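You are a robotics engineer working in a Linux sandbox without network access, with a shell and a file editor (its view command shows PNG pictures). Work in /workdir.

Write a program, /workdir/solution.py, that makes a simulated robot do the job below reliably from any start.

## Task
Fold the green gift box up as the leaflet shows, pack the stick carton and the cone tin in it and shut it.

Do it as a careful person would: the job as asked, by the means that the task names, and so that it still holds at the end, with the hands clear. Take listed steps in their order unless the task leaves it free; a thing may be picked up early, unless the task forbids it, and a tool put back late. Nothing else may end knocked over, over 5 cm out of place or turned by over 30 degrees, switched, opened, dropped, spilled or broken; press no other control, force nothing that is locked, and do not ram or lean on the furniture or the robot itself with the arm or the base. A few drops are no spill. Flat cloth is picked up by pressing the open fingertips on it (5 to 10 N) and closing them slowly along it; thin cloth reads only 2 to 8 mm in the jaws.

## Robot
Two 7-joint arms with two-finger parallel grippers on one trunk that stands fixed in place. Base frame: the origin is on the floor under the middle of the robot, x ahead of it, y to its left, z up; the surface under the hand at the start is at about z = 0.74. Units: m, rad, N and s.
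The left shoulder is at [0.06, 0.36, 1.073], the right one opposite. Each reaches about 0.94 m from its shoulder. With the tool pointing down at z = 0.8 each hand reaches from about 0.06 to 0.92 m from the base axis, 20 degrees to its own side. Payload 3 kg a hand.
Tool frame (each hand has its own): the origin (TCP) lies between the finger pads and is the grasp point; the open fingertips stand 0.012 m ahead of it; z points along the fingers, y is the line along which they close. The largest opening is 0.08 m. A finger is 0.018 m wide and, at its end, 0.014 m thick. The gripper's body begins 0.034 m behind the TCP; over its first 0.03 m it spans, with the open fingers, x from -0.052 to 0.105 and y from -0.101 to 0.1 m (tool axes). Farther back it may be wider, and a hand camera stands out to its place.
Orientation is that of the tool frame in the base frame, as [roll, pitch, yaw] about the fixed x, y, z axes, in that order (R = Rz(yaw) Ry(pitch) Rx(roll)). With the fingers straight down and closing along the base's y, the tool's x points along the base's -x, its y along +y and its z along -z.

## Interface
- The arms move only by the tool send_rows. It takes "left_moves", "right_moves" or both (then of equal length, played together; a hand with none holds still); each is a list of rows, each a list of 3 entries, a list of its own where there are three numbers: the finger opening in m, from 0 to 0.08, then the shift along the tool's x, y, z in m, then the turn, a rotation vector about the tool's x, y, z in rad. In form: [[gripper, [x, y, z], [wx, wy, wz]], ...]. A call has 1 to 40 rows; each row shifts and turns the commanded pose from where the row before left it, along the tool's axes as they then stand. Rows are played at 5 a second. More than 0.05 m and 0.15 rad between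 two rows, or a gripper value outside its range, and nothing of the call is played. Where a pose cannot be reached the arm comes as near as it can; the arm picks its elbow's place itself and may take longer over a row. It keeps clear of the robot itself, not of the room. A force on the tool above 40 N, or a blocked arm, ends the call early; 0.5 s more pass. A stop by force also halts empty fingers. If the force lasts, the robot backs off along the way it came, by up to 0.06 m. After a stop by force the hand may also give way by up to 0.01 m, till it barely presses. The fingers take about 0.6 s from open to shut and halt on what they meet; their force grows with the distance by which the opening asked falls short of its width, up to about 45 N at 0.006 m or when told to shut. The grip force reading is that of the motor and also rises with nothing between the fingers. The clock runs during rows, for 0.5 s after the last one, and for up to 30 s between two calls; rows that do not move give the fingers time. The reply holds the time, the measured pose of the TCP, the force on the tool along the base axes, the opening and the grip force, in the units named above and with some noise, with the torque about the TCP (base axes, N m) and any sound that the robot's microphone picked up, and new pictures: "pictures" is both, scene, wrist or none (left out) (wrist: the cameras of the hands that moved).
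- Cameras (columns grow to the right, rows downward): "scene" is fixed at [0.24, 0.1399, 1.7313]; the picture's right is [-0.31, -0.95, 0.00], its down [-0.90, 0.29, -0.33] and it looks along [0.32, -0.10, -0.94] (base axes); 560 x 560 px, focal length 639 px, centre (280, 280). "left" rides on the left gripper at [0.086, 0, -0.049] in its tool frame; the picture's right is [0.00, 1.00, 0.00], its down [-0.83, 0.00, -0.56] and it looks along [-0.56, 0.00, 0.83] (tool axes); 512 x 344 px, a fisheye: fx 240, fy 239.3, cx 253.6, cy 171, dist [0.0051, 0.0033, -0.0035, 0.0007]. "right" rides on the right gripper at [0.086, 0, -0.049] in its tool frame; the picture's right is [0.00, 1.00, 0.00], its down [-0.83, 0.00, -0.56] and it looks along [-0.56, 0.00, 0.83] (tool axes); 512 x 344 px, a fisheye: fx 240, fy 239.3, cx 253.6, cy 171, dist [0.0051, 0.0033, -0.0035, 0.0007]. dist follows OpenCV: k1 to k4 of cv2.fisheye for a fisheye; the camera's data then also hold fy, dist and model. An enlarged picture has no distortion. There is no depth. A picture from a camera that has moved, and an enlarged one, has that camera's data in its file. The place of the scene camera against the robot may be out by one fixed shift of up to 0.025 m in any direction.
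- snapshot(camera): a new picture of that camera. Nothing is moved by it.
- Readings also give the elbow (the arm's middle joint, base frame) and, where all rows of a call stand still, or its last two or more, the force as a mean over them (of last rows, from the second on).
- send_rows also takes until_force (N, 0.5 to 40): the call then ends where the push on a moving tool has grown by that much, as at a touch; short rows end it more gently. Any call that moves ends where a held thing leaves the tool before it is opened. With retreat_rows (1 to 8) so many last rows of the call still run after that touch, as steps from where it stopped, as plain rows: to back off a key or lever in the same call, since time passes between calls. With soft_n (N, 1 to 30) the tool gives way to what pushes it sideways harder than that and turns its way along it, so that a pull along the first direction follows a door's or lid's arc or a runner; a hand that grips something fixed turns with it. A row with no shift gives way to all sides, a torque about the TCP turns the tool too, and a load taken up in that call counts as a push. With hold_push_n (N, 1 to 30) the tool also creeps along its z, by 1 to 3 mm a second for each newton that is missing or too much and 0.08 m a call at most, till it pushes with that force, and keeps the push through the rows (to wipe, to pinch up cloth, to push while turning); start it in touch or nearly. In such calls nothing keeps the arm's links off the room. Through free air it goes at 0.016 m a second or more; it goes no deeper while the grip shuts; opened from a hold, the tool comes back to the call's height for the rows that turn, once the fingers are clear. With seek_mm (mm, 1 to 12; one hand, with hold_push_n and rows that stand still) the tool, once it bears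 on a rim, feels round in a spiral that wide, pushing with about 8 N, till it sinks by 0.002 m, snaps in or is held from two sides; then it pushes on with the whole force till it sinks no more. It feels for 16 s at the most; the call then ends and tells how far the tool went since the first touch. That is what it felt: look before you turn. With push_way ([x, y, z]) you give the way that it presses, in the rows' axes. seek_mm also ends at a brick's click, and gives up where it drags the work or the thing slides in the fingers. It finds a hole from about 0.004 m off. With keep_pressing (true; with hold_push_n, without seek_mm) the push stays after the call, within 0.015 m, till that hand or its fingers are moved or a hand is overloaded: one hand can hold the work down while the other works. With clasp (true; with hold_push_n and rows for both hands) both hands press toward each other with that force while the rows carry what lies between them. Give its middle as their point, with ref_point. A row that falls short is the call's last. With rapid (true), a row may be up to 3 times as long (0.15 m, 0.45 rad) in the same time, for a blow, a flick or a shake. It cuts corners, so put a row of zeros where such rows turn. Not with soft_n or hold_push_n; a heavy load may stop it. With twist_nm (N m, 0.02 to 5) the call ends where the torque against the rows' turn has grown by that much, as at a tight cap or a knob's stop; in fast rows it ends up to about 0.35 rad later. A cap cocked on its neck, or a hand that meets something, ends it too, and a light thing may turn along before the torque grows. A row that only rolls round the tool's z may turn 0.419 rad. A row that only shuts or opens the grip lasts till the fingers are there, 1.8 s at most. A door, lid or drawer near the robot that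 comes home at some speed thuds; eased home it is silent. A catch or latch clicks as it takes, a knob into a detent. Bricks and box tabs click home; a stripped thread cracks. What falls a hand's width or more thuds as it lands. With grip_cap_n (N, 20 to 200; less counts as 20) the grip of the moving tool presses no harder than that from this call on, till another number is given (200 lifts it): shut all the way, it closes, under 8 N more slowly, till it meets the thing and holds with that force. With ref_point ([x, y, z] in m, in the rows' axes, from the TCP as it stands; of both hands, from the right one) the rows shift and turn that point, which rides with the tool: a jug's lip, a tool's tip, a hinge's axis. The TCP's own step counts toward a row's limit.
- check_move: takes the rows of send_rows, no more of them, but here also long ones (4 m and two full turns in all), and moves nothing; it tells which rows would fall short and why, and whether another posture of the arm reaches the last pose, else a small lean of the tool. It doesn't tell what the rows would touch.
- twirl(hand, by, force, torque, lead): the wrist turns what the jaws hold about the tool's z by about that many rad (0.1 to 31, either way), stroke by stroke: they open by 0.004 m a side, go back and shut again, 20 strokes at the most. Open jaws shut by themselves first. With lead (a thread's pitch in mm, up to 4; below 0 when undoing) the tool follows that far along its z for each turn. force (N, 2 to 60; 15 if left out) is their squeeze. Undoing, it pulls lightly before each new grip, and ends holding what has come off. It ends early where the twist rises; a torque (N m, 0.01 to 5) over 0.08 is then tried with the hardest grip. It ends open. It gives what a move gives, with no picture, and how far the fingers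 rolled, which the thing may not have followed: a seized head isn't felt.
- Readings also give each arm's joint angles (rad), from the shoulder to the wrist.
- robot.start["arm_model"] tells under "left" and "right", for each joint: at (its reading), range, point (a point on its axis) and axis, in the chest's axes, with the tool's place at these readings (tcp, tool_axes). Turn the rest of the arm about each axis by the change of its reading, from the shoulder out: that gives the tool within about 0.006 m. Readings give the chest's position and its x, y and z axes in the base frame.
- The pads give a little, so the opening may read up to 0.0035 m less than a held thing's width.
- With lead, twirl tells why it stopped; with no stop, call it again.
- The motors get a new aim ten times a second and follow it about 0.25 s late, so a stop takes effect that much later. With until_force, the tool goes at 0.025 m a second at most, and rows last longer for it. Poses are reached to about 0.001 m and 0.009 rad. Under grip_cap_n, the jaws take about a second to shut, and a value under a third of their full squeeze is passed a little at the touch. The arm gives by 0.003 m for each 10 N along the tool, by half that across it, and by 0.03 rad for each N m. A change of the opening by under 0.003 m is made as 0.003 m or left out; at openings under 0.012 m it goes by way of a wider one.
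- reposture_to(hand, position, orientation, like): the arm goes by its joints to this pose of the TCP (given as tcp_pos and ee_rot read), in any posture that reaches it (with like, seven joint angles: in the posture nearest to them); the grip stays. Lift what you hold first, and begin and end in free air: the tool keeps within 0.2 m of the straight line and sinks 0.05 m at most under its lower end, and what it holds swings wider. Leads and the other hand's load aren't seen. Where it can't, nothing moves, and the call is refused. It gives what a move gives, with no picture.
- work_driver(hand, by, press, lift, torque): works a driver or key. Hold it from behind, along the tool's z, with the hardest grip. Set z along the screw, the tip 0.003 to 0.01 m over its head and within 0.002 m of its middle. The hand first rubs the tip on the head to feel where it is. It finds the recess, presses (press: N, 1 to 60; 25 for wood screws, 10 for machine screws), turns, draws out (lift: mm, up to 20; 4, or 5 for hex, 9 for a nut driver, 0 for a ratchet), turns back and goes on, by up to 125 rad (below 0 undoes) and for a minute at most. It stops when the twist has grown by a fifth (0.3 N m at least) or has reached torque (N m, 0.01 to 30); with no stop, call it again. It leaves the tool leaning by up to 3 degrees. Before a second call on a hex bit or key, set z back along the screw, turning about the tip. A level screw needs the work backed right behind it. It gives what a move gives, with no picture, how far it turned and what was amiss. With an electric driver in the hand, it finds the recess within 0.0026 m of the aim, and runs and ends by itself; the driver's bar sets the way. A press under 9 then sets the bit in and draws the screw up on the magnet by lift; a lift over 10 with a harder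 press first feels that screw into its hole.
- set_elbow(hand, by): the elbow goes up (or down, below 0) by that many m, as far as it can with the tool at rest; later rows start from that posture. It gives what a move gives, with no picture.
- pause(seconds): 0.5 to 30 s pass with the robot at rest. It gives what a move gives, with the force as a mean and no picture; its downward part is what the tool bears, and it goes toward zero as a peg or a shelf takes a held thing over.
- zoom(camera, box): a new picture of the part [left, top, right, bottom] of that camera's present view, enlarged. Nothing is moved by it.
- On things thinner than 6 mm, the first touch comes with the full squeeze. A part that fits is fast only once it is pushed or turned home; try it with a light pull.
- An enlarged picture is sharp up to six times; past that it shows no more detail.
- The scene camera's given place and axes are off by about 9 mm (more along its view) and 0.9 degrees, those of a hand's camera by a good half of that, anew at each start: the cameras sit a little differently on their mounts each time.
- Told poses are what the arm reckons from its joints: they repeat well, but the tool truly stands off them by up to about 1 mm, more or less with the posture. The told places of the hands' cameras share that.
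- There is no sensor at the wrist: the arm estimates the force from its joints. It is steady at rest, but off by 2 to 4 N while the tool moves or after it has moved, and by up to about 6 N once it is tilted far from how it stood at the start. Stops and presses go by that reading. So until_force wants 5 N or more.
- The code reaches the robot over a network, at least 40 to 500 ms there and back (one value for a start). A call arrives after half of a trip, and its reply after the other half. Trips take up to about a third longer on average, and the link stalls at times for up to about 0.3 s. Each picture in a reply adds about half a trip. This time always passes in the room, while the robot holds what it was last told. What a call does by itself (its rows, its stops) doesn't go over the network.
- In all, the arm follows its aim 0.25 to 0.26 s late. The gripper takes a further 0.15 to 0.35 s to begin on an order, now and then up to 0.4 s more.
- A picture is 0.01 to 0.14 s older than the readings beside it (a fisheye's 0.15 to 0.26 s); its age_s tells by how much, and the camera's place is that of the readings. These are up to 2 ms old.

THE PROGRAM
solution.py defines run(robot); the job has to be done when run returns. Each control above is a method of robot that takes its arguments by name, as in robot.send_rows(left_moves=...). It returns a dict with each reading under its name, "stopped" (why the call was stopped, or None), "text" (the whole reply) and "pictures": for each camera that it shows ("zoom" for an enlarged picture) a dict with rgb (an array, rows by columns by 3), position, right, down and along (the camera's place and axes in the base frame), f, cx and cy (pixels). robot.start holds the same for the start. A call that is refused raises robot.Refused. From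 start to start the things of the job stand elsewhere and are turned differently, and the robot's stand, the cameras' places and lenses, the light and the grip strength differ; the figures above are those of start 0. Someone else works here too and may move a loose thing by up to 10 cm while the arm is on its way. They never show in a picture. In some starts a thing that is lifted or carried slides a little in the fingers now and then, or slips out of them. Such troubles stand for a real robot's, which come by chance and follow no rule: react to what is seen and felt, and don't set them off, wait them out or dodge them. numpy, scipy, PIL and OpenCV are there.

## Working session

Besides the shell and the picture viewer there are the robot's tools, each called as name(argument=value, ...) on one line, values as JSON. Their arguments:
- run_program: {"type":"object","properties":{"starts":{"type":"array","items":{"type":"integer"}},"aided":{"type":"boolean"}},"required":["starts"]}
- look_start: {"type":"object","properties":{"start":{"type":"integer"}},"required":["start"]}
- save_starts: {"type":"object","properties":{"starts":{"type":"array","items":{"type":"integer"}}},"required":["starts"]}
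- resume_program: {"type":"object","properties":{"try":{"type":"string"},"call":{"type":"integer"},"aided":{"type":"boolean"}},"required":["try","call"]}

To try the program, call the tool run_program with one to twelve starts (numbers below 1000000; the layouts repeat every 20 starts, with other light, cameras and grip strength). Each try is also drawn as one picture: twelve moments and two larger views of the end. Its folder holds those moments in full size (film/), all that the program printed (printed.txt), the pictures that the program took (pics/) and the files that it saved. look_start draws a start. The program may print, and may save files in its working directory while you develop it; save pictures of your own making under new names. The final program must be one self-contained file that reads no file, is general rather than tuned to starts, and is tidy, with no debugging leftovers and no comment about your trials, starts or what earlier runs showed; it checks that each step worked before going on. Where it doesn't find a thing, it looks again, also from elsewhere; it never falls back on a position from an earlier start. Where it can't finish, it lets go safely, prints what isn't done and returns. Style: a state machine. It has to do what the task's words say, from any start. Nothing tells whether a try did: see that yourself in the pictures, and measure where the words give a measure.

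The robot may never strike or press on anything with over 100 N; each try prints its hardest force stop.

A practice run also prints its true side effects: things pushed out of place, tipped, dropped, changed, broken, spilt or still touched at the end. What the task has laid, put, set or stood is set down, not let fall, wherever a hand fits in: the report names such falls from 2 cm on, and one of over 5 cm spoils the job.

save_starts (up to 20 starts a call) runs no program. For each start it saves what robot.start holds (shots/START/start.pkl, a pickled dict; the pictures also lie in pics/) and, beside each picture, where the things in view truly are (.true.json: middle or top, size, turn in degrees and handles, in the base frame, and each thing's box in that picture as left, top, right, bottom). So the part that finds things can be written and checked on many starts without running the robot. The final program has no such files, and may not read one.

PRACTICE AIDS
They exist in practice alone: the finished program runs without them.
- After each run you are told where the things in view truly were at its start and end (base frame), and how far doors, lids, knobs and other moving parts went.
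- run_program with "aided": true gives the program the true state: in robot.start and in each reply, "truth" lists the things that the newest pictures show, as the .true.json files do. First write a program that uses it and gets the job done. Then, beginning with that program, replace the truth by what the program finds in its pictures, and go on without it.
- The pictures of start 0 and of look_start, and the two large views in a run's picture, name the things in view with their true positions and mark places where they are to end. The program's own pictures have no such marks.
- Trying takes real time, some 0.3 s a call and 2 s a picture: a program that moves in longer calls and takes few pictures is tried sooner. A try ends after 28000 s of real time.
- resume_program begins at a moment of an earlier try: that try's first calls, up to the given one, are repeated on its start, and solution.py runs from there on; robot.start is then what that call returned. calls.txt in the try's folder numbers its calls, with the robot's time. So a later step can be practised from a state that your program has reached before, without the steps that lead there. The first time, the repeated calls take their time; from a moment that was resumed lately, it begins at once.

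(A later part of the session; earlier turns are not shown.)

```bash
cd /workdir; cat dev/lib.py dev/lib2.py dev/st.py dev/s2.py dev/s3.py
```

```text
import numpy as np, cv2
from scipy.spatial.transform import Rotation as Rot
from PIL import Image
np.set_printoptions(precision=4, suppress=True, linewidth=160)
TZ=0.74
def Rx(d): return Rot.from_euler('x',d,degrees=True).as_matrix()
def Ry(d): return Rot.from_euler('y',d,degrees=True).as_matrix()
def Rz(d): return Rot.from_euler('z',d,degrees=True).as_matrix()
DOWN=np.diag([-1.,1.,-1.])
def V(*a): return np.array(a,float)
class Abort(Exception): pass
class Bot:
    strict=False
    def __init__(s,robot):
        s.r=robot; s.last=robot.start; s.cmd={}; s.g={}; s.T={}; s.n=0
        for h in ('left','right'):
            s.sync(h); s.g[h]=min(0.08,max(0,robot.start[h+'_width']))
        s.take(robot.start)
    def take(s,r):
        for t in r.get('truth',[]) or []:
            s.T[t['name'].replace('green gift box ','')]=t
    def pose(s,h):
        return np.array(s.last[h+'_tcp_pos']), Rot.from_euler('xyz',s.last[h+'_ee_rot']).as_matrix()
    def sync(s,h): s.cmd[h]=s.pose(h)
    def F(s,h): return np.array(s.last[h+'_force'])
    def rows(s,h,poses):
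        p,R=s.cmd[h]; out=[]
        for q,Q,g in poses:
            out.append([float(g),(R.T@(q-p)).tolist(),Rot.from_matrix(R.T@Q).as_rotvec().tolist()]); p,R=q,Q
        return out
    def path(s,keys,step=0.04,turn=0.13):
        """keys: list of dicts hand->(p,R,g)"""
        cur={h:(*s.cmd[h],s.g[h]) for h in s.cmd}
        hs=[h for h in ('left','right') if any(h in k for k in keys)]
        out={h:[] for h in hs}
        for k in keys:
            n=k.get('n',1); tg={}
            for h in hs:
                t=k.get(h,cur[h]); t=tuple(t[i] if i<len(t) and t[i] is not None else cur[h][i] for i in range(3)); tg[h]=t
                n=max(n,int(np.ceil(np.linalg.norm(t[0]-cur[h][0])/k.get('step',step)-1e-6)),int(np.ceil(Rot.from_matrix(cur[h][1].T@t[1]).magnitude()/turn-1e-6)))
            for h in hs:
                a,b=cur[h],tg[h]; w=Rot.from_matrix(a[1].T@b[1]).as_rotvec()
                for i in range(1,n+1):
                    out[h].append((a[0]+(b[0]-a[0])*i/n,a[1]@Rot.from_rotvec(w*i/n).as_matrix(),b[2]))
                cur[h]=b
        return out
    def go(s,keys,step=0.04,turn=0.13,**kw):
        if isinstance(keys,dict): keys=[keys]
        P=s.path(keys,step,turn); n=len(next(iter(P.values())))
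        i=0
        while i<n:
            a={h+'_moves':s.rows(h,P[h][i:i+40]) for h in P}
            r=s.r.send_rows(**a,**kw); s.last=r; s.take(r); s.n+=1
            for h in P:
                q=P[h][i:i+40][-1]; s.cmd[h]=q[:2]; s.g[h]=q[2]
            ex=s.notes(r); _jl.write(f"{r['time']:.1f} "+' '.join(f"{h[0]} {np.round(r[h+'_tcp_pos'],2)} el {np.round(r[h+'_elbow'],2)} {np.round(r[h+'_joint angles'],1)}" for h in ('left','right'))+'\n')
            if ex: print('NOTE',ex[:400],'//',r['stopped'])
            if 'left the tool' in ex:
                import re
                for h in P: s.sync(h)
                i+=max(1,int(re.search(r'row (\d+)',ex).group(1))-1); continue
            if r['stopped'] or 'short' in ex or 'ended' in ex:
                for h in (s.cmd if r['stopped'] and 'limit' in r['stopped'] else P): s.sync(h)
                if s.strict and 'until_force' not in kw: s.show('ABORT'); raise Abort()
                break
            i+=40
        return r
    def notes(s,r):
        return ' | '.join(l for l in r['text'].split('\n') if l and not l.startswith(('time:','left_','right_','chest','left joints allow','right joints allow','stops so far')) and 'picture' not in l[:12])
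    def check(s,keys):
        if isinstance(keys,dict): keys=[keys]
        P=s.path(keys,9,9)
        return s.r.check_move(**{h+'_moves':s.rows(h,P[h]) for h in P})
    def show(s,tag=''):
        o=f"[{tag}] t={s.last['time']:.1f}"
        for h in ('left','right'):
            p,R=s.pose(h); e=(p-s.cmd[h][0])*1000
            o+=f" {h[0]}: e={np.round(e,1)} a={np.degrees(Rot.from_matrix(R.T@s.cmd[h][1]).magnitude()):.1f} F={np.round(s.F(h),1)} w={s.last[h+'_width']*1000:.1f}"
        o+=f" ey={s.last['right_elbow'][1]:.2f}"
        print(o)
    def zoom(s,p,half,cam='scene'):
        c=s.r.start['pictures']['scene'] if 'scene' in (s.r.start.get('pictures') or {}) else s.scene()
        d=p-c['position']; z=d@c['along']; u=c['cx']+c['f']*(d@c['right'])/z; v=c['cy']+c['f']*(d@c['down'])/z; w=c['f']*half/z
        r=s.r.zoom(camera='scene',box=[int(max(0,u-w)),int(max(0,v-w)),int(min(560,u+w)),int(min(560,v+w))]); s.take(r); return r
    def scene(s):
        if not hasattr(s,'_sc'): s._sc=s.r.snapshot(camera='scene')['pictures']['scene']
        return s._sc
    def snap(s,cam='scene'):
        r=s.r.snapshot(camera=cam); s.take(r); return r
    def angles(s,r):
        print('   ang:',{t['name'].replace('green gift box ',''):t['now'] for t in r.get('truth',[]) if 'now' in t and abs(t['now'])>0.5}, [(t['centre'],t['yaw'],t.get('tilt')) for t in r.get('truth',[]) if t['name']=='green gift box'])
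class Frame:
    def __init__(s,c,yaw): s.o=V(c[0],c[1],TZ); s.R=Rz(yaw); s.yaw=yaw
    def p(s,x,y,z): return s.o+s.R@V(x,y,z)/1000
    def inv(s,p): return s.R.T@(p-s.o)*1000
    def tool(s,cam_az,lean_az=0,lean=0):
        """fingers down, camera towards azimuth cam_az (box frame), then body leaning towards lean_az"""
        R=Rz(cam_az)@np.diag([1.,-1.,-1.])
        ax=V(-np.sin(np.radians(lean_az)),np.cos(np.radians(lean_az)),0)
        return s.R@Rot.from_rotvec(ax*np.radians(lean)).as_matrix()@R
def boxframe(b):
    t=b.T['green gift box']; return Frame(t['centre'],t['yaw'])
def tip(p,R,off=(0,0,12)):
    return p-R@np.array(off)/1000
_jl=open('joints.txt','w',buffering=1)
_log=open('log.txt','w',buffering=1)
def print(*a):
    _log.write(' '.join(str(x) for x in a)+'\n')
def cs(d): return np.cos(np.radians(d)),np.sin(np.radians(d))
# ---- dev additions
PIV={'front wall':(0,-56.5),'back wall':(0,56.5),'left outer wall':(-108.2,0),'right outer wall':(108.2,0),'green gift box':(0,0)}
FLATPIV={'lid':(0,117.7),'tuck flap':(0,227.5),'left wall top':(-169.4,0),'right wall top':(169.4,0),'left inner wall':(-176.1,0),'right inner wall':(176.1,0)}
def tdict(r): return {t['name'].replace('green gift box ',''):t for t in r.get('truth',[])}
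def fit_truth(T,flat=False):
    P=dict(PIV); 
    if flat: P.update(FLATPIV)
    a=[];c=[]
    for k,v in P.items():
        if k in T: a.append(v); c.append((T[k].get('pivot') or T[k]['centre'])[:2])
    a=np.array(a)/1000; c=np.array(c)
    if len(a)<3: 
        t=T['green gift box']; return Frame(t['centre'],t['yaw'])
    A=a-a.mean(0); C=c-c.mean(0); th=np.arctan2((A[:,0]*C[:,1]-A[:,1]*C[:,0]).sum(),(A*C).sum())
    R=np.array([[np.cos(th),-np.sin(th)],[np.sin(th),np.cos(th)]]); o=c.mean(0)-R@a.mean(0)
    return Frame(o,np.degrees(th))
def H(B,pt,az,fwd=0,side=0,off=(0,0,-12),g=None):
    """tool pose: point off (upright hand axes = box axes) at pt; fwd leans to -Y, side to +X"""
    L=Rx(fwd)@Ry(side)
    return (B.p(*(np.array(pt,float)-L@np.array(off,float))),B.R@L@Rz(az)@np.diag([1.,-1.,-1.]),None if g is None else g/1000)
def inb(b,B,h,off=(0,0,12)):
    p,R=b.pose(h); return B.inv(p+R@np.array(off)/1000)
def rep(b,r,tag,B=None):
    b.show(tag); T=tdict(r)
    short=lambda k:''.join(w[0] for w in k.split()) if k!='lid' else 'lid'
    s=' '.join(f"{short(k)}={t["now"]:.1f}" for k,t in sorted(T.items()) if 'now' in t and abs(t['now'])>1.5)
    if 'green gift box' in T:
        t=T['green gift box']; F=fit_truth(T)
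        s+=f" | box {np.round(B.inv(F.o)[:2],1) if B else F.o} dyaw {F.yaw-(B.yaw if B else 0):.1f} z {t['centre'][2]} tilt {t.get('tilt')}"
    print('     ',s)
def look(b,cam='scene',flat=False):
    r=b.snap(cam); return fit_truth(tdict(r),flat),r
def view(b,B,tag,half=0.25,c=(0,40,40)):
    r=b.zoom(B.p(*c),half); rep(b,r,tag,B); return r
SG={'left':-1,'right':1}
def cage(b,B,G):
    def K(F,x,y,z): return {h:H(F,(s*x,y,z),-90,0,0,(-s*14,0,-12),0) for h,s in SG.items()}
    b.go([K(B,165,133,90),K(B,165,133,10),{**K(B,165,133,2.5),'n':2},{**K(B,165,133,-1.5),'n':4},{'left':(None,),'n':1}]); b.show('table')
    z={h:inb(b,B,h)[2] for h in SG}; print(z); z=np.mean(list(z.values()))+0.9
    b.go([{**K(B,165,133,z),'n':1},{**K(B,127,123.5,z),'step':0.008}]); b.show('caged')
    n=int(np.ceil(max(np.linalg.norm(B.p(s*127,123,0)-G.p(s*127,123,0)) for s in (-1,1))/0.01))
    ks=[]
    for i in range(1,n+1):
        t=i/n; F=Frame(B.o+(G.o-B.o)*t,B.yaw+(G.yaw-B.yaw)*t); ks.append(K(F,127,123.5,z))
    b.go(ks); b.show('moved')
    b.go([{**K(G,140,127,z+1),'n':2},K(G,160,127,120)])
def chk(b,tag,keys):
    r=b.check(keys); print('CHECK',tag,r['text'][:230].replace('\n',' | '))
def shift(P,d): return (P[0]+d,)+tuple(P[1:])
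def pin(b,B,h,pt,az,fwd=0,side=0,g=60,depth=12,high=100,z0=3,bias=(0,0)):
    """bias: force in N that the hand puts on the work, box axes"""
    x,y=pt; z=z0+9*abs(np.sin(np.radians(fwd))); P=lambda z:H(B,(x,y,z),az,fwd,side,g=g)
    w=V(0.06,-0.36*SG[h],0)-P(z)[0]; w[2]=0; w=V(0.00050,0.00028,0)*w/np.linalg.norm(w)
    C=V(0.00042,0.00030,0); f=B.R@V(*bias,0)
    b.go(([{h:P(high)}] if high else [])+[{h:P(z+10)},{h:P(z+2.5),'n':2},{h:P(z),'n':2},{h:shift(P(z-2.5),2.5*w),'n':2},{h:shift(P(z-depth),depth*w+C*f),'n':3},{h:(None,),'n':2}]); b.show('pin')
    b.pinned=(h,P(z+3))
def unpin(b,up=None):
    h,P=b.pinned; b.go([{h:P,'n':3}]+([{h:shift(P,V(0,0,up/1000))}] if up else []))
def lift(b,B,h,hinge,u,L,az,half,lean,end,r_end,g=0,push=4.4,high=60,lean0=0,thick=18):
    u=V(*u,0); o=V(*hinge,0); off=-half*u+V(0,0,-12)
    P=lambda r,z,ln=lean0: H(B,o+r*u+V(0,0,z),az,-u[1]*ln,u[0]*ln,off,g)
    zz=thick*np.sin(np.radians(lean0))
    b.go([{h:P(L+7,high)},{h:P(L+5,10)},{h:P(L+4,zz+2.5),'n':2},{h:P(L+4,zz-1.5),'n':4},{h:(None,)}])
    z=zz-1.5+(b.pose(h)[0]-b.cmd[h][0])[2]*1000-0.3
    r=L-3; b.go([{h:P(L+3,z+0.5)},{h:P(r,z),'n':5},{h:(None,)}])
    for i in range(3):
        e=(b.pose(h)[0]-b.cmd[h][0])@(B.R@u)*1000
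        print('   edge z %.1f r %.1f e %.1f F'%(z,r,e),b.F(h))
        if e>1.6: break
        r-=2; b.go([{h:P(r,z),'n':2},{h:(None,)}])
    o=o+(r+e-L)*u; r0=L-push; ks=[{h:P(r0,z)}]
    for a in [1,2.5,4.5,7,10,14,18,23,29,35]+list(range(42,end,7))+[end,end]:
        c,s=cs(a); rr=np.interp(a,[25,65],[r0,r_end]); t=np.interp(a,[40,70],[0,1.5])
        ks.append({h:P(rr*c+t*s,np.interp(a,[0,40],[z,1.5])+rr*s-t*c,np.interp(a,[8,55],[lean0,lean]))})
    return ks,P
def front(b,B):
    b.go({'right':H(B,(130,-130,130),-90,g=0),'left':H(B,(-20,25,130),-90,-20,g=70)})
    pin(b,B,'left',(0,25),-90,fwd=-20,g=70,high=0,bias=(0,-2.2))
    ks,P=lift(b,B,'right',(35,-56.5),(0,-1),60.2,-90,9,28,113,45)
    r=b.go(ks[:9],pictures='wrist'); rep(b,r,'23',B)
    r=b.go(ks[9:],pictures='wrist'); rep(b,r,'113',B)
    b.go([{'right':P(20,50,28),'step':0.01},{'right':P(45,100,20)}]); view(b,B,'front')
    unpin(b,90)
def back(b,B):
    b.go([{'left':H(B,(-15,-12,110),-90,12)},{'right':H(B,(230,-60,150),-90)},{'right':H(B,(200,200,130),-90)}])
    pin(b,B,'left',(-15,-12),-90,fwd=12,g=70,high=0,bias=(0,2.2))
    h='right'
    ks,P=lift(b,B,h,(20,227.5),(0,1),54.1,-90,9,8,95,40,high=90)
    r=b.go(ks[:9],pictures='wrist'); rep(b,r,'23',B)
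    r=b.go(ks[9:],pictures='wrist'); rep(b,r,'95',B)
    b.go([{h:P(22,45,8),'step':0.01},{h:P(22,90,0)}])
    def G(y,z,g=None,fwd=0): return H(B,(25,y,z+38),0,fwd,10,(0,0,0),g)
    b.go([{h:G(227.5,70,60)},{h:G(227.5,2.5)},{h:(None,None,0.0),'n':6}]); view(b,B,'tuck pinched')
    def D(al,be): return G(56.5+61.2*cs(al)[0]+109.8*cs(be)[0],1.5+61.2*cs(al)[1]+109.8*cs(be)[1])
    b.go([{h:D(a,c)} for a,c in ((2,2),(5,4),(9,6),(14,8),(20,9),(27,9),(35,9),(45,8),(45,8))]); view(b,B,'45')
    b.go([{h:D(a,c)} for a,c in ((55,7),(65,6),(75,5),(85,4),(95,2),(104,1),(113,0),(113,0))]); view(b,B,'113')
    b.go([{h:D(a,0)} for a in (106,98,91,91)]+[{h:(None,None,0.06),'n':4},{h:shift(D(91,0),V(0,0,0.06))}]); view(b,B,'rest')
ip=np.interp
def err(b,B,h): return B.R.T@(b.pose(h)[0]-b.cmd[h][0])*1000
def table(b,B,P,z=-1.5):
    b.go([P(10),{**P(2.5),'n':2},{**P(z),'n':4},P(z)])
    return {h:z+err(b,B,h)[2] for h in P(0) if h in SG}
def edge_arc(P,y0,z,u,L):
    def arc(a,pre,sl=0,ln=0):
        c,s=cs(a); f=min(ln,90-a)
        return P(y0+u*((L-pre)*c+1.5*s-sl*cs(f)[1]),z+1.5+(L-pre)*s-1.5*c-sl*cs(f)[0],ln)
    return arc
def FP(B): return lambda y,z,ln=0: H(B,(0,y,z),-90,ln,0,(0,9,-12),26)
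def engage(b,B,z,y=-116.7):
    h='left'; P=FP(B)
    b.go([{h:P(y-4,z+0.4)},{h:P(y+3,z),'n':6},{h:(None,)}]); e=err(b,B,h); print('edge z %.1f e'%z,e,b.F(h))
    return y+3+e[1]+116.7
def crease_back(b,B):
    h='left'; P=FP(B)
    b.go([{'right':H(B,(120,70,140),0,g=70),h:P(-135,120)},{'right':H(B,(0,70,70),90,-25,g=70),h:P(-123,30)}])
    pin(b,B,'right',(0,70),90,fwd=-25,g=70,high=0,depth=11,bias=(0,-4))
    z=table(b,B,lambda z:{h:P(-121.5,z)})[h]-0.1
    dy=engage(b,B,z)
    def arc(a,pre):
        f=ip(a,[0,22,30,45],[0,9,10,10]); E=V(56.5+dy,z+1.5)+113*V(-cs(a)[0],cs(a)[1])+(60.2-pre)*V(-cs(a+f)[0],cs(a+f)[1])-1.5*V(cs(a+f)[1],cs(a+f)[0])
        return P(*E,ip(a,[12,45],[0,20]))
    for S in ([0,0.3,0.8,1.5,2.5,4,6,8,10,12.5,15,17.5,20,22.5,25,28,31,34,37],[40,44,48,52]):
        b.go([{h:arc(a,ip(a,[0,8,35,50],[3,4.3,4.3,4.3]))} for a in S+S[-1:]]); view(b,B,f'base {S[-1]}',c=(0,0,50))
    b.go([{h:arc(44,2)},{h:arc(36,0)},{h:arc(28,-6)},{h:P(-135,90,10)}]); view(b,B,'let go',c=(0,0,50))
    unpin(b,50); view(b,B,'unpinned',c=(0,40,50))
    return z
def stepA(b,B,z):
    h='left'; L=60.2; P=FP(B)
    b.go([{'right':H(B,(0,14,60),90,-26,g=70)}])
    pin(b,B,'right',(0,14),90,fwd=-26,g=70,high=0,depth=11,bias=(0,-4))
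    B,r=look(b); rep(b,r,'pinned',B); P=FP(B)
    b.go([{h:P(-123,10)},{h:P(-122,z+2),'n':2}])
    arc=edge_arc(P,-56.5+engage(b,B,z),z,-1,L)
    b.go([{h:arc(a,ip(a,[0,15],[3.5,5]),0,ip(a,[7,39],[0,12]))} for a in (0,1,2.5,4.5,7,10,13,16,20,24,28,32,36,39,39)]); view(b,B,'first')
    b.go([{h:arc(30,3,0,9)},{h:arc(18,0,0,4)},{h:arc(12,-4,0,4)},{h:P(-130,20,4)}])
    unpin(b,12); stepA2(b,B,z,arc)
def stepA2(b,B,z,arc):
    h='left'; P=FP(B)
    pin(b,B,'right',(0,32),90,fwd=-26,g=70,high=0,depth=8,bias=(0,-1.5))
    def arc2(a): return arc(a,ip(a,[11,20,45,70],[1.5,3,3,0]),ip(a,[35,70],[8,12]),ip(a,[12,50,90],[0,24,32]))
    b.go([{h:P(-122,z+4,2)},{h:arc(11,-3,8)},{h:arc(11,0,8)},{h:arc2(11),'n':2}]+[{h:arc2(a)} for a in [13,16,20,25,30,36,43,51,60,70,81,92,103,113,122,129,134,137,140,143,143]]); rep(b,b.snap(h),'143',B)
    b.go([{h:arc2(a)} for a in (146,149,151,151)]); rep(b,b.snap(h),'151',B)
    b.r.pause(seconds=25); rep(b,b.snap(h),'held',B)
    b.go([{h:arc2(a)} for a in (140,125,110,95,80,70)]+[{h:P(-95,55,22)},{h:P(-100,130,10)}])
    unpin(b,110); view(b,B,'A rest')
def repost(b,h,P,j7=0.0):
    s=SG[h]; r=b.r.reposture_to(hand=h,position=P[0].tolist(),orientation=Rot.from_matrix(P[1]).as_euler('xyz').tolist(),like=[0.1,0.3,0.0,2.3,0.0,0.5,j7])
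    b.last=r; b.sync(h); print('repost',b.notes(r),np.round(r[h+'_joint angles'],1),np.round(r[h+'_elbow'],2))
def stepB(b,B):
    h='right'; X=20
    P=lambda y,z,ln=0,g=70: H(B,(X,y,z),90,-ln,0,(0,-9,-12),g)
    b.go([{h:P(200,170)},{h:P(282,110)},{h:P(282,42)}])
    repost(b,'left',H(B,(-203,0,130),-180,g=72),-1.5)
    pin(b,B,'left',(-203,0),-180,g=72,high=45,depth=8,z0=3,bias=(0,1.5))
    B,r=look(b,h); rep(b,r,'pinned',B)
    def K(a,r):
        l=ip(r,[61,130,200],[0,6,9.5]); return V(56.5,1.5)+min(r,61.2)*V(*cs(a))+max(r-61.2,0)*V(*cs(a+l))+1.5*V(cs(a+l)[1],-cs(a+l)[0])
    def edge(a):
        ln=ip(a,[16,24,50,70],[0,8,28,42]); l=ip(a,[18,45],[0,9]); E=V(56.5,1.5)+61.2*V(*cs(a))+163.9*V(*cs(a+l))+1.5*V(cs(a+l)[1],-cs(a+l)[0]); f=min(ln,90-a-l)
        return P(*(E-ip(a,[25,55],[24,15])*V(cs(f)[1],cs(f)[0])),ln)
    T=lambda a,r,ln: {h:P(*K(a,r),ln)}
    b.go([{h:edge(a)} for a in range(16,65,3)]); rep(b,b.snap(h),'64',B)
    b.go([T(a,210,ip(a,[64,72],[38,42])) for a in range(68,105,4)]+[T(104+(210-r)/40,r,42) for r in range(195,40,-15)]); rep(b,b.snap(h),'108',B)
    for S in ([(114,48,40),(121,48,38),(128,48,37),(134,48,36),(139,48,36),(142,48,36),(145,48,36)],[(148,48,36),(151,48,36),(154,48,36),(156,48,36)]):
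        b.go([T(*k) for k in S+S[-1:]]); rep(b,b.snap(h),f'B {S[-1]}',B)
    b.r.pause(seconds=15)
    b.go([T(140,48,36),T(120,48,38),T(100,48,43),{h:P(110,50,45)},{h:P(170,60,30)}])
    unpin(b,90); view(b,B,'unpinned',c=(0,60,80))
EAR={1:(80,[[20,-14,30,32,43],[5,-8,30,30,40],[-35,-6,38,32,38],[-45,-8,43,27,35]]),-1:(0,[[-75,14,22,31,36],[-75,14,22,31,36],[-77,7,22,29,37],[-78,2,23,29,35]])}
def ear_pose(B,s,u,e,w=80):
    g,K=EAR[u]; az,fwd,side,zt,rho=[ip(e,[-28,0,65,132],k) for k in np.array(K).T]
    R=Rx(fwd)@Ry(s*side)@Rz(-90+s*(az+90))@np.diag([1.,-1.,-1.])
    n=V(0,-u*cs(w)[1],cs(w)[0]); X=V(s,0,0); c,sn=cs(e)
    D=X*c+n*sn; N=X*sn-n*c
    sup=9*abs(N@R[:,0])+(7 if g else 14)*abs(N@R[:,1])
    t=V(s*105,u*(56.5+zt*cs(w)[0]),0)+rho*D+(1.5+sup)*N; t[2]=zt
    return (B.p(*(t-12*R[:,2]+(s*(g/2+7)*R[:,1] if g else 0))),B.R@R,g/1000)
def out(P,d): return (P[0]-P[1][:,2]*d/1000,)+tuple(P[1:])
def ear(b,B,h,u,w=84):
    s=SG[h]; E=lambda e: ear_pose(B,s,u,e,w)
    b.go([{h:out(E(-25),110)},{h:out(E(-20),30)},{h:E(-18)},{h:E(-5)}])
    b.go([{h:E(e)} for e in (3,10,18,28,40,40)]); rep(b,b.snap(h),f'ear {u} 40',B)
    b.go([{h:E(e)} for e in (53,67,82,96,110,121,129,134,134,134)]); rep(b,b.snap(h),f'ear {u} 134',B)
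    b.r.pause(seconds=2)
    b.go([{h:E(e)} for e in (115,95,75,55,40)]+[{h:out(E(40),100)}])
def ears_side(b,B,h):
    s=SG[h]; o='left' if s>0 else 'right'
    pin(b,B,o,(-s*65,10),-90 if s>0 else -97,g=70,high=0,depth=8)
    ear(b,B,h,1)
    unpin(b,5); rep(b,b.snap(h),'back ear',B)
    pin(b,B,o,(-s*65,-41) if s>0 else (0,-41),-90,g=70,high=0,depth=8)
    ear(b,B,h,-1)
    unpin(b,100); view(b,B,'ears')
```

```bash
cd /workdir; cat dev/s4.py dev/s5.py dev/s6.py dev/s7.py dev/s8.py dev/s9.py dev/s10.py
```

```text
def hold_pose(B,h,z,g=None,x=60,w=88):
    s=SG[h]; return H(B,(s*x,-56.5-(z-1.5)*cs(w)[0],z),-90+s*90,90-w,s*20,g=g)
def hold(b,B,h,w=88,press=4):
    P=lambda z,g=None: hold_pose(B,h,z,g,w=w)
    b.go([{h:P(100,40)},{h:P(29)},{h:P(29,0),'n':1},{h:(None,),'n':4},{h:P(29-press),'n':3},{h:(None,)}]); b.show('hold')
    b.held=(h,P(29),P(110))
def unhold(b):
    h,P,Q=b.held; b.go([{h:P,'n':2},{h:(None,None,0.04)},{h:(None,),'n':3},{h:Q}])
GS=64
def SP(B,s,x,z,ln=0,y=-8,g=GS): return H(B,(s*x,y,z),-90,0,s*ln,(-s*(g/2+14),0,-12),g)
def side_arc(B,s,x0,z):
    def arc(a,pre,sl,ln):
        c,sn=cs(a); f=min(ln,90-a); L=126.3-pre
        return SP(B,s,x0+L*c+1.5*sn-sl*cs(f)[1],z+1.5+L*sn-1.5*c-sl*cs(f)[0],ln)
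    return arc
OVER=[(105,112,15),(96,108,15),(85,102,14),(74,93,12),(65,80,9),(59,66,5),(58,52,2),(58,38,0),(58,28,0),(58,22,0)]
def side(b,B,h):
    s=SG[h]; P=lambda x,z,ln=0: SP(B,s,x,z,ln); o='left' if s>0 else 'right'; Q=(*b.cmd[o],0.0)
    up=lambda d: shift(Q,V(0,0,d/1000))
    b.go([{h:P(250,90)},{h:P(243,15),o:up(21)},{h:P(241,2),'n':3},{h:P(236,2)},{h:P(231.5,2),'n':4},{h:(None,)}]); rep(b,b.snap(h),'edge',B)
    b.go([{h:P(230,2),o:up(4),'n':4},{o:up(-1),'n':2},{o:(None,)}]); b.show('down')
    arc=side_arc(B,s,108.2,0)
    def A(a): return arc(a,ip(a,[5,35,70],[4.5,5,1]),ip(a,[35,70],[9,12]),ip(a,[5,20,50,90],[0,20,20,15]))
    for S in ([5,6,7.5,9,11,13,16,19,22,26,30,34,38],[43,49,56,63,70,77,84,89]):
        b.go([{h:A(a)} for a in S+S[-1:]]); rep(b,b.snap(h),f'side {S[-1]}',B)
    for S in (OVER[:6],OVER[6:]):
        b.go([{h:P(*k),'step':0.01} for k in S+S[-1:]]); rep(b,b.snap(h),f'over {S[-1]}',B)
def squeeze(b,B,h):
    s=SG[h]
    G=lambda z,g: H(B,(s*105,-8,z),-90,g=g)
    b.go([{h:G(22,35)},{h:(None,),'n':3}]); rep(b,b.snap(h),'35',B)
    b.go([{h:G(22,14)},{h:(None,),'n':3}]); rep(b,b.snap(h),'14',B)
    b.go([{h:G(15,14),'n':4},{h:(None,)}]); rep(b,b.snap(h),'palm',B)
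    b.go([{h:G(15,0)},{h:(None,),'n':4}]); rep(b,b.snap(h),'shut',B)
    b.go([{h:G(15,50)},{h:(None,),'n':3},{h:G(90,50)}]); rep(b,b.snap(h),'open',B)
def NP(B,s,x,y): return H(B,(s*x,y,122),-90+s*90,-6,s*28,(0,40,-12),80)
def nudge(b,B,h):
    s=SG[h]
    b.go([{h:NP(B,s,205,112)},{h:NP(B,s,138,112)},{h:NP(B,s,138,57),'step':0.012},{h:(None,)}]); rep(b,b.snap(h),'nudge',B)
    b.go([{h:NP(B,s,138,85),'n':2},{h:NP(B,s,215,70)}]); rep(b,b.snap(h),'nudged',B)
def tilt(b,B,h,w):
    b.go([{h:hold_pose(B,h,25,0,w=w),'n':3},{h:(None,)}]); b.held=(h,hold_pose(B,h,29,w=w),hold_pose(B,h,110,w=w))
def drag(b,B,G,h,o,Po):
    b.go([{h:hold_pose(B,h,29.5,0),'n':2},{h:hold_pose(G,h,29.5,0),o:Po,'step':0.012},{h:hold_pose(G,h,25,0),'n':3},{h:(None,)}]); b.held=(h,hold_pose(G,h,29),hold_pose(G,h,110))
def wait_pose(B,h):
    s=SG[h]; return H(B,(s*250,40,130),-90+s*60,0,s*10,g=80)
def J(b): print('   J',' '.join(f"{h[0]} el {np.round(b.last[h+'_elbow'],2)} {np.round(b.last[h+'_joint angles'],1)}" for h in SG))
def home(b,B,h):
    s=SG[h]; b.go({h:(None,None,0.08)}) if b.g[h]<0.07 else 0
    repost(b,h,H(B,(s*270,0,190),-90+s*60),-1.0)
def swap(b,B,h):
    o='left' if h=='right' else 'right'; s=SG[h]
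    unhold(b); b.go({o:shift(b.cmd[o],B.R@V(-s*0.10,-0.02,0.04))}); home(b,B,o)
    b.go([{h:H(B,(s*190,-70,140),-90+s*90,0,s*15,g=40)},{h:hold_pose(B,h,110,40)}]); hold(b,B,h); J(b)
W=Frame((0,0),0)
def wrap(a): return (a+180)%360-180
def WP(xy,z,az,g): return H(W,(xy[0]*1000,xy[1]*1000,z),az,g=g)
def carry(b,h,name,dst,az1,g=80):
    def where():
        t=b.T[name]; return t['centre'],(180+wrap(2*(t['yaw']-180))/2 if 'carton' in name else 180)
    src,az0=where(); b.go([{h:WP(src,70,az0,g)}]); b.snap(h); src,az0=where()
    b.go([{h:WP(src,40,az0,g)},{h:WP(src,20,az0,g)},{h:WP(src,2.5,az0,g),'n':3}])
    b.go([{h:(None,None,0.0)},{h:(None,),'n':5}],grip_cap_n=20); b.show('gripped')
    b.go([{h:WP(src,70,az0,0)},{h:WP(dst,70,az1,0)},{h:WP(dst,12,az1,0)},{h:WP(dst,2.5,az1,0),'n':3},{h:(None,)},{h:WP(dst,2.5,az1,g)},{h:(None,),'n':3}])
    b.go({h:WP(dst,130,az1,g)},grip_cap_n=200)
def tuck_pose(B,h,a,r,g=None,roll=0,up=0):
    s=SG[h]; p,R,g=H(B,(s*50,56.5+r*cs(a)[0],1.5+r*cs(a)[1]),-90+s*90,a-90,s*8,g=g)
    Q=B.R@Ry(s*roll)@B.R.T; o=B.p(s*108.2,0,0)
    return (o+Q@(p-o)+V(0,0,up/1000),Q@R,g)
def hold_tuck(b,B,h,a=80):
    P=lambda a,r,g=None: tuck_pose(B,h,a,r,g)
    b.go([{h:P(a,255,80)},{h:P(a,203)},{h:P(a,203,0)},{h:(None,),'n':5},{h:P(a,200.5),'n':2}]+[{h:P(x,200.5)} for x in np.linspace(a,90,5)[1:]]+[{h:P(90,199.5)},{h:(None,)}]); b.show('tuck held')
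    b.held=(h,P(90,203),P(90,260))
OVER2=[(109.7,97,15),(100,89.5,13),(94,82,10),(88,76,5),(82,69,0),(80,64,0),(80,60,0),(80,58,0)]
def side2(b,B,h):
    s=SG[h]; P=lambda x,z,ln=0: SP(B,s,x,z,ln); o='left' if s>0 else 'right'; T=lambda r,roll=0,up=0: tuck_pose(B,o,90,r,0,roll,up)
    def M(tag,ks): rep(b,b.go(ks,pictures='wrist'),tag,B)
    M('edge',[{h:P(250,90)},{h:P(245,15),o:T(203,3,2)},{h:P(242,2),'n':3},{h:P(236,2)},{h:P(231.5,2),'n':4},{h:(None,)}])
    M('down',[{h:P(230,2),o:T(203),'n':4},{o:T(199.5),'n':2},{o:(None,)}])
    arc=side_arc(B,s,108.2,0)
    def A(a): return arc(a,ip(a,[5,35,70],[4.5,5,1]),ip(a,[35,70],[9,12]),ip(a,[5,20,50,90],[0,20,20,15]))
    for S in ([5,6,7.5,9,11,13,16,19,22,26,30,34,38],[43,49,56,63,70,77,84,89]): M(f'side {S[-1]}',[{h:A(a)} for a in S+S[-1:]])
    for S in (OVER2[:6],OVER2[6:],[(70,55,0),(62,50,0),(58,40,0)],[(58,28,0),(58,24,0)]):
        M(f'over {S[-1]}',[{h:P(*k),'step':0.006} for k in S+S[-1:]])
    G=lambda z,g: H(B,(s*105,-8,z),-90,g=g)
    M('35',[{h:G(24,35)},{h:(None,),'n':3}])
    M('20',[{h:G(24,20)},{h:(None,),'n':3}])
    M('14',[{h:G(24,14)},{h:(None,),'n':3}])
    M('palm',[{h:G(14,14),'n':6},{h:(None,)}])
    M('shut',[{h:G(14,0)},{h:(None,),'n':4}])
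    M('open',[{h:G(14,50)},{h:(None,),'n':3},{h:G(90,50)}])
def lock(b,B,h,deep=10):
    s=SG[h]
    def M(tag,ks): rep(b,b.go(ks,pictures='wrist'),tag,B)
    G=lambda z,g,x=105,ln=0: H(B,(s*x,-8,z),-90,0,s*ln,g=g)
    M('20',[{h:G(24,35,100)},{h:(None,),'n':2},{h:G(24,20,101)},{h:(None,),'n':2}])
    M('shut',[{h:G(24,0,103)},{h:(None,),'n':4}])
    M('loose',[{h:G(24,13,104)},{h:(None,),'n':4}])
    M('palm',[{h:G(14,13,104),'n':6},{h:(None,)}])
    M('palm2',[{h:G(deep,13,104),'n':4},{h:(None,)}])
    M('open',[{h:G(20,50)},{h:(None,),'n':3},{h:G(90,50)}])
def side3(b,B,h):
    s=SG[h]; P=lambda x,z,ln=0: SP(B,s,x,z,ln); o='left' if s>0 else 'right'; T=lambda r,roll=0,up=0: tuck_pose(B,o,90,r,0,roll,up)
    def M(tag,ks): rep(b,b.go(ks,pictures='wrist'),tag,B)
    M('edge',[{h:P(250,90)},{h:P(245,15),o:T(203,3,2)},{h:P(242,2),'n':3},{h:P(236,2)},{h:P(231.5,2),'n':4},{h:(None,)}])
    M('down',[{h:P(230,2),o:T(203),'n':4},{o:T(199.5),'n':2},{o:(None,)}])
    arc=side_arc(B,s,108.2,0)
    def A(a): return arc(a,ip(a,[5,35,70],[4.5,5,1]),ip(a,[35,70],[9,12]),ip(a,[5,20,50,90],[0,20,20,15]))
    for S in ([5,6,7.5,9,11,13,16,19,22,26,30,34,38],[43,49,56,63,70,77,84,89]): M(f'side {S[-1]}',[{h:A(a)} for a in S+S[-1:]])
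    for S in (OVER2[:6],OVER2[6:],[(70,55,0),(62,50,0),(58,40,0)],[(58,28,0),(58,24,0)]):
        M(f'over {S[-1]}',[{h:P(*k),'step':0.006} for k in S+S[-1:]])
def let_tuck(b,B,h):
    b.go([{h:tuck_pose(B,h,90,203),'n':2},{h:(None,None,0.08)},{h:(None,),'n':3},{h:tuck_pose(B,h,90,260)}])
def side_pose(B,s,x,z,ln,turn,N,y=0):
    R=Ry(s*ln)@Rz(-90+s*turn)@np.diag([1.,-1.,-1.]); N=V(s*N[0],0,N[1])
    t=V(s*x,y,z)+9*np.sign(N@R[:,0])*R[:,0]*(abs(N@R[:,0])>1e-6)+14*np.sign(N@R[:,1])*R[:,1]*(abs(N@R[:,1])>1e-6); t[1]=y
    return (B.p(*(t-12*R[:,2])),B.R@R,0.0)
OVER3=[(109.7,96,15),(98,95.5,13),(88,90,10),(79.5,81,6),(73.5,71,2),(71,64.5,0),(70,60,0),(68,55,0),(62,48,0),(58,40,0),(58,24,0)]
def raise_side(b,B,h):
    s=SG[h]; o='left' if s>0 else 'right'; T=lambda r,roll=0,up=0: tuck_pose(B,o,90,r,0,roll,up)
    P=lambda x,z,ln: side_pose(B,s,x,z,ln,90,(1,0))
    def M(tag,ks): rep(b,b.go(ks,pictures='wrist'),tag,B)
    def A(a,roll=0):
        pre,sl,ln=ip(a,[0,14],[0,1.2]),ip(a,[0,24,45,89],[36,35,32,30]),ip(a,[0,24,40,65,89],[30,35,44,38,16])
        hx,hz=216.4*V(*cs(roll)); a+=roll; c,sn=cs(a); f=min(ln,90-a); L=126.3-pre
        return side_pose(B,s,hx-108.2+L*c+1.5*sn-sl*cs(f)[1],hz+1.5+L*sn-1.5*c-sl*cs(f)[0],ln,ip(a,[56,86],[90,0]),(sn,-c) if a>50 else (1,0),ip(a,[56,86],[0,-8]))
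    M('edge',[{h:P(260,100,20)},{h:P(250,30,30),o:T(203,8.5,1)},{h:P(230,18,30),'n':2},{h:A(0,8.5),'n':3},{h:(None,)}])
    M('down',[{h:A(24*t,8.5*(1-t)),o:T(203,8.5*(1-t),1-t)} for t in np.linspace(0.1,1,10)]+[{o:T(199.5),'n':2},{o:(None,)}])
    for S in ([27,30,34,39,44,50],[56,61,66,71,76,81,86,89]): M(f'side {S[-1]}',[{h:A(a)} for a in S+S[-1:]])
    M('opened',[{h:SP(B,s,*OVER3[0],g=g)} for g in np.linspace(8,GS,8)]+[{h:(None,),'n':2}])
def fold_over(b,B,h):
    s=SG[h]; P=lambda x,z,ln=0: SP(B,s,x,z,ln)
    def M(tag,ks): rep(b,b.go(ks,pictures='wrist'),tag,B)
    for S in (OVER3[1:3],OVER3[3:6],OVER3[6:8],OVER3[8:]):
        M(f'over {S[-1]}',[{h:P(*k),'step':0.006} for k in S+S[-1:]])
def fetch(b,h,name,shift_mm=0,tipz=8):
    def where():
        t=b.T[name]; az=180+wrap(2*(t['yaw']-180))/2 if 'carton' in name else 180
        return V(*t['centre'][:2])+shift_mm/1000*V(*cs(az)),az
    src,az=where(); b.go([{h:WP(src,130,az,80)},{h:WP(src,70,az,80)}]); b.snap(h); src,az=where()
    b.go([{h:WP(src,40,az,80)},{h:WP(src,24,az,80)},{h:WP(src,tipz,az,80),'n':3}])
    b.go([{h:(None,None,0.0)},{h:(None,),'n':5}],grip_cap_n=20); b.show('gripped')
    b.go([{h:WP(src,150,az,0)},{h:(None,),'n':3}]); b.show('lifted')
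def item(b,B,name): t=b.T[name]; print('     ',name,np.round(B.inv(V(*t['centre'])),1),round(t['yaw']-B.yaw),t.get('tilt'))
def CP(B,k,g):
    x,y,z,fwd,side,yaw=k; R=Rz(yaw)@Rx(fwd)@Ry(side)@Rz(180)@np.diag([1.,-1.,-1.])
    return (B.p(*(V(x,y,z)-12*R[:,2])),B.R@R,g/1000)
def wing_pose(B,s,e,k,g=0):
    az,fwd,side,zt,rho=k
    R=Rx(fwd)@Ry(s*side)@Rz(-90+s*(az+90))@np.diag([1.,-1.,-1.])
    c,sn=cs(e); D=V(s*c,-sn,0); N=V(s*sn,c,0)
    sup=9*abs(N@R[:,0])+(7 if g else 14)*abs(N@R[:,1])
    t=V(s*97,56.5,zt)+rho*D+(1.5+sup)*N
    return (B.p(*(t-12*R[:,2]+(s*(g/2+7)*R[:,1] if g else 0))),B.R@R,g/1000)
def wing(b,B,h,top=165,wait=5):
    s=SG[h]; K=np.array([[-13,-26,30,130,38],[-32,-17,38,127,38],[-60,9,31,126,38],[-88,35,15,125,38]]).T
    E=lambda e: wing_pose(B,s,e,[ip(e,[-10,50,110,165],k) for k in K])
    def M(tag,ks): rep(b,b.go(ks,pictures='wrist'),tag,B)
    b.go([{h:H(B,(s*260,60,190),-90+s*70,g=0)},{h:out(E(-35),90)},{h:out(E(-30),30)},{h:E(-25)},{h:E(-5)}])
    M('wing 40',[{h:E(e)} for e in (3,10,18,28,40,40)])
    M('wing 130',[{h:E(e)} for e in (53,67,82,96,110,121,130,130)])
    M('wing top',[{h:E(e)} for e in list(np.linspace(130,top,6)[1:])+[top,top]]); J(b)
    b.r.pause(seconds=wait)
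    M('wing rest',[{h:E(e)} for e in (145,125,105,85,65,45)]+[{h:out(E(45),100)}])
def lid_pose(B,h,a,r,g=None):
    s=SG[h]; return H(B,(s*50,56.5-r*cs(a)[1],62.7+r*cs(a)[0]),-90+s*90,a,s*8,g=g)
def crease_pose(B,t,r,g=None,side=40,x=30,down=0):
    return H(B,(x,56.5-r*cs(t)[1],172.5+r*cs(t)[0]-down),0,t,side,g=g)
def cpose(B,t,r,g=None,down=0): return H(B,(66,56.5-r*cs(t)[1],172.5+r*cs(t)[0]-down),180,t,55,g=g)
def crease(b,B,top=78):
    h='right'; P=lambda t,r,g=None,d=0: cpose(B,t,r,g,d)
    def M(tag,ks): rep(b,b.go(ks,pictures='wrist'),tag,B)
    M('pinch',[{h:H(B,(220,30,260),-120,0,20,g=60)},{h:H(B,(200,56,280),180,0,35,g=60)},{h:out(P(0,27,60),70)},{h:P(0,27)},{h:P(0,27,0)},{h:(None,),'n':5},{h:P(0,27,0,2),'n':2},{h:(None,)}])
    M('45',[{h:P(t,27,0,2)} for t in (3,7,12,18,24,31,38,45,45)])
    M('top',[{h:P(t,27,0,2)} for t in list(np.linspace(45,top,7)[1:])+[top,top]]); J(b)
    b.r.pause(seconds=3)
    M('back',[{h:P(t,27,0,d)} for t,d in ((72,1.5),(65,1),(58,.5),(52,0),(46,0),(46,0))])
    M('let go',[{h:(None,None,0.04)},{h:(None,),'n':3},{h:out(P(46,27),70)}])
def dvec(a): return V(-cs(a)[1],cs(a)[0])
def nvec(a): return V(*cs(a))
SAZ=0; SX=0
def shut_pose(B,th,ta,ln,g=None,r=33,lift=0):
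    a=th+ta; T=V(56.5,62.7)+109.8*dvec(th); ey=nvec(ln)
    C=T+r*dvec(a)+1.5*nvec(a)+(14*(dvec(a)+ey) if a<90+ln else 0)
    if g is None: g=min(80,(T+1.5*nvec(th)-C)@nvec(th)/(ey@nvec(th)))
    M=C+ey*g/2
    return H(B,(SX,M[0],M[1]+lift),SAZ,ln,0,g=g)
def press_pose(B,th,ln,g,r):
    C=V(56.5,62.7)+r*dvec(th)+1.5*nvec(th); M=C-nvec(ln)*g/2
    return H(B,(SX,M[0],M[1]),SAZ,ln,0,g=g)
def shut(b,B):
    h='right'
    def M(tag,ks): rep(b,b.go(ks,pictures='wrist'),tag,B)
    S=lambda th,ta,ln=0,g=60,**k: {h:shut_pose(B,th,ta,ln,g,**k),'step':0.006}
    home(b,B,h)
    M('above',[{h:H(B,(200,10,260),-10,0,0,g=60)},{h:shut_pose(B,0,42,0,60,lift=50)},{h:shut_pose(B,0,42,0,60,lift=5)},S(0,42),S(0,42)]); J(b)
    M('8,92',[S(0,52),S(0,62),S(1,72),S(4,82),S(8,92),S(8,92)])
    M('30,116',[S(13,100),S(19,108),S(25,114),S(31,118),S(31,118)])
    M('pinch',[S(31,118,0,52),S(31,118,0,45),S(31,118,0,None),S(31,118,0,None),S(31,118,0,None)])
    g=b.g[h]*1000; print('gap',g)
    M('50',[S(t,118,t-31,g) for t in (35,40,45,50,50)])
    M('58',[S(t,118,t-31,g) for t in (54,58,58)])
    M('66',[S(t,118,t-31,g) for t in (61,64,66,66)])
    R=B.R.T@b.cmd[h][1]; c=B.inv(b.cmd[h][0])+12*R[:,2]+g/2*R[:,1]*np.sign(R[1,1]); r=np.linalg.norm(c[1:]-V(56.5,62.7)); print('r',r)
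    M('71',[{h:press_pose(B,t,ln,gg,r)} for t,ln,gg in ((66.5,30,g),(67,25,g+4),(68,20,g+8),(69,15,g+12),(70,10,g+16),(71,5,g+20),(72,0,g+24),(72,0,g+24))])
    M('92',[{h:press_pose(B,t,0,g+24,r)} for t in (74,77,80,83,86,88,90,91,92,92,92)])
    b.r.pause(seconds=3)
    M('up',[{h:press_pose(B,t,0,g+24,r)} for t in (88,84,80,70)]+[{h:shift(press_pose(B,70,0,g+24,r),V(0,0,0.1))}])
def rim_pose(B,h,up=0,g=70,o=0):
    s=SG[h]; return H(B,(s*(111.8+o),0,60.6+up),-90+s*90,0,s*45,g=g)
def hold_rim(b,B,h,press=8):
    s=SG[h]; P=lambda u,o=0:rim_pose(B,h,u,o=o)
    b.go([{h:out(P(20),70)},{h:P(12)},{h:P(3),'n':2},{h:P(-2),'n':4},{h:P(-press,1.5),'n':5},{h:(None,),'n':2}]); b.show('rim')
def wall_pose(B,h,up=0,g=None):
    s=SG[h]; return H(B,(s*105.2,-28,46+up),-90,25,0,g=g)
def hold_wall(b,B,h):
    P=lambda u,g=None:wall_pose(B,h,u,g)
    b.go([{h:out(P(20,50),90)},{h:out(P(0),35)},{h:P(0)},{h:P(0,0)},{h:(None,),'n':5},{h:P(-2),'n':2},{h:(None,)}]); b.show('wall')
def let_wall(b,B,h):
    P=lambda u,g=None:wall_pose(B,h,u,g)
    b.go([{h:P(0),'n':2},{h:P(0,50)},{h:(None,),'n':3},{h:out(P(0),35)},{h:out(P(20,50),90)}])
```

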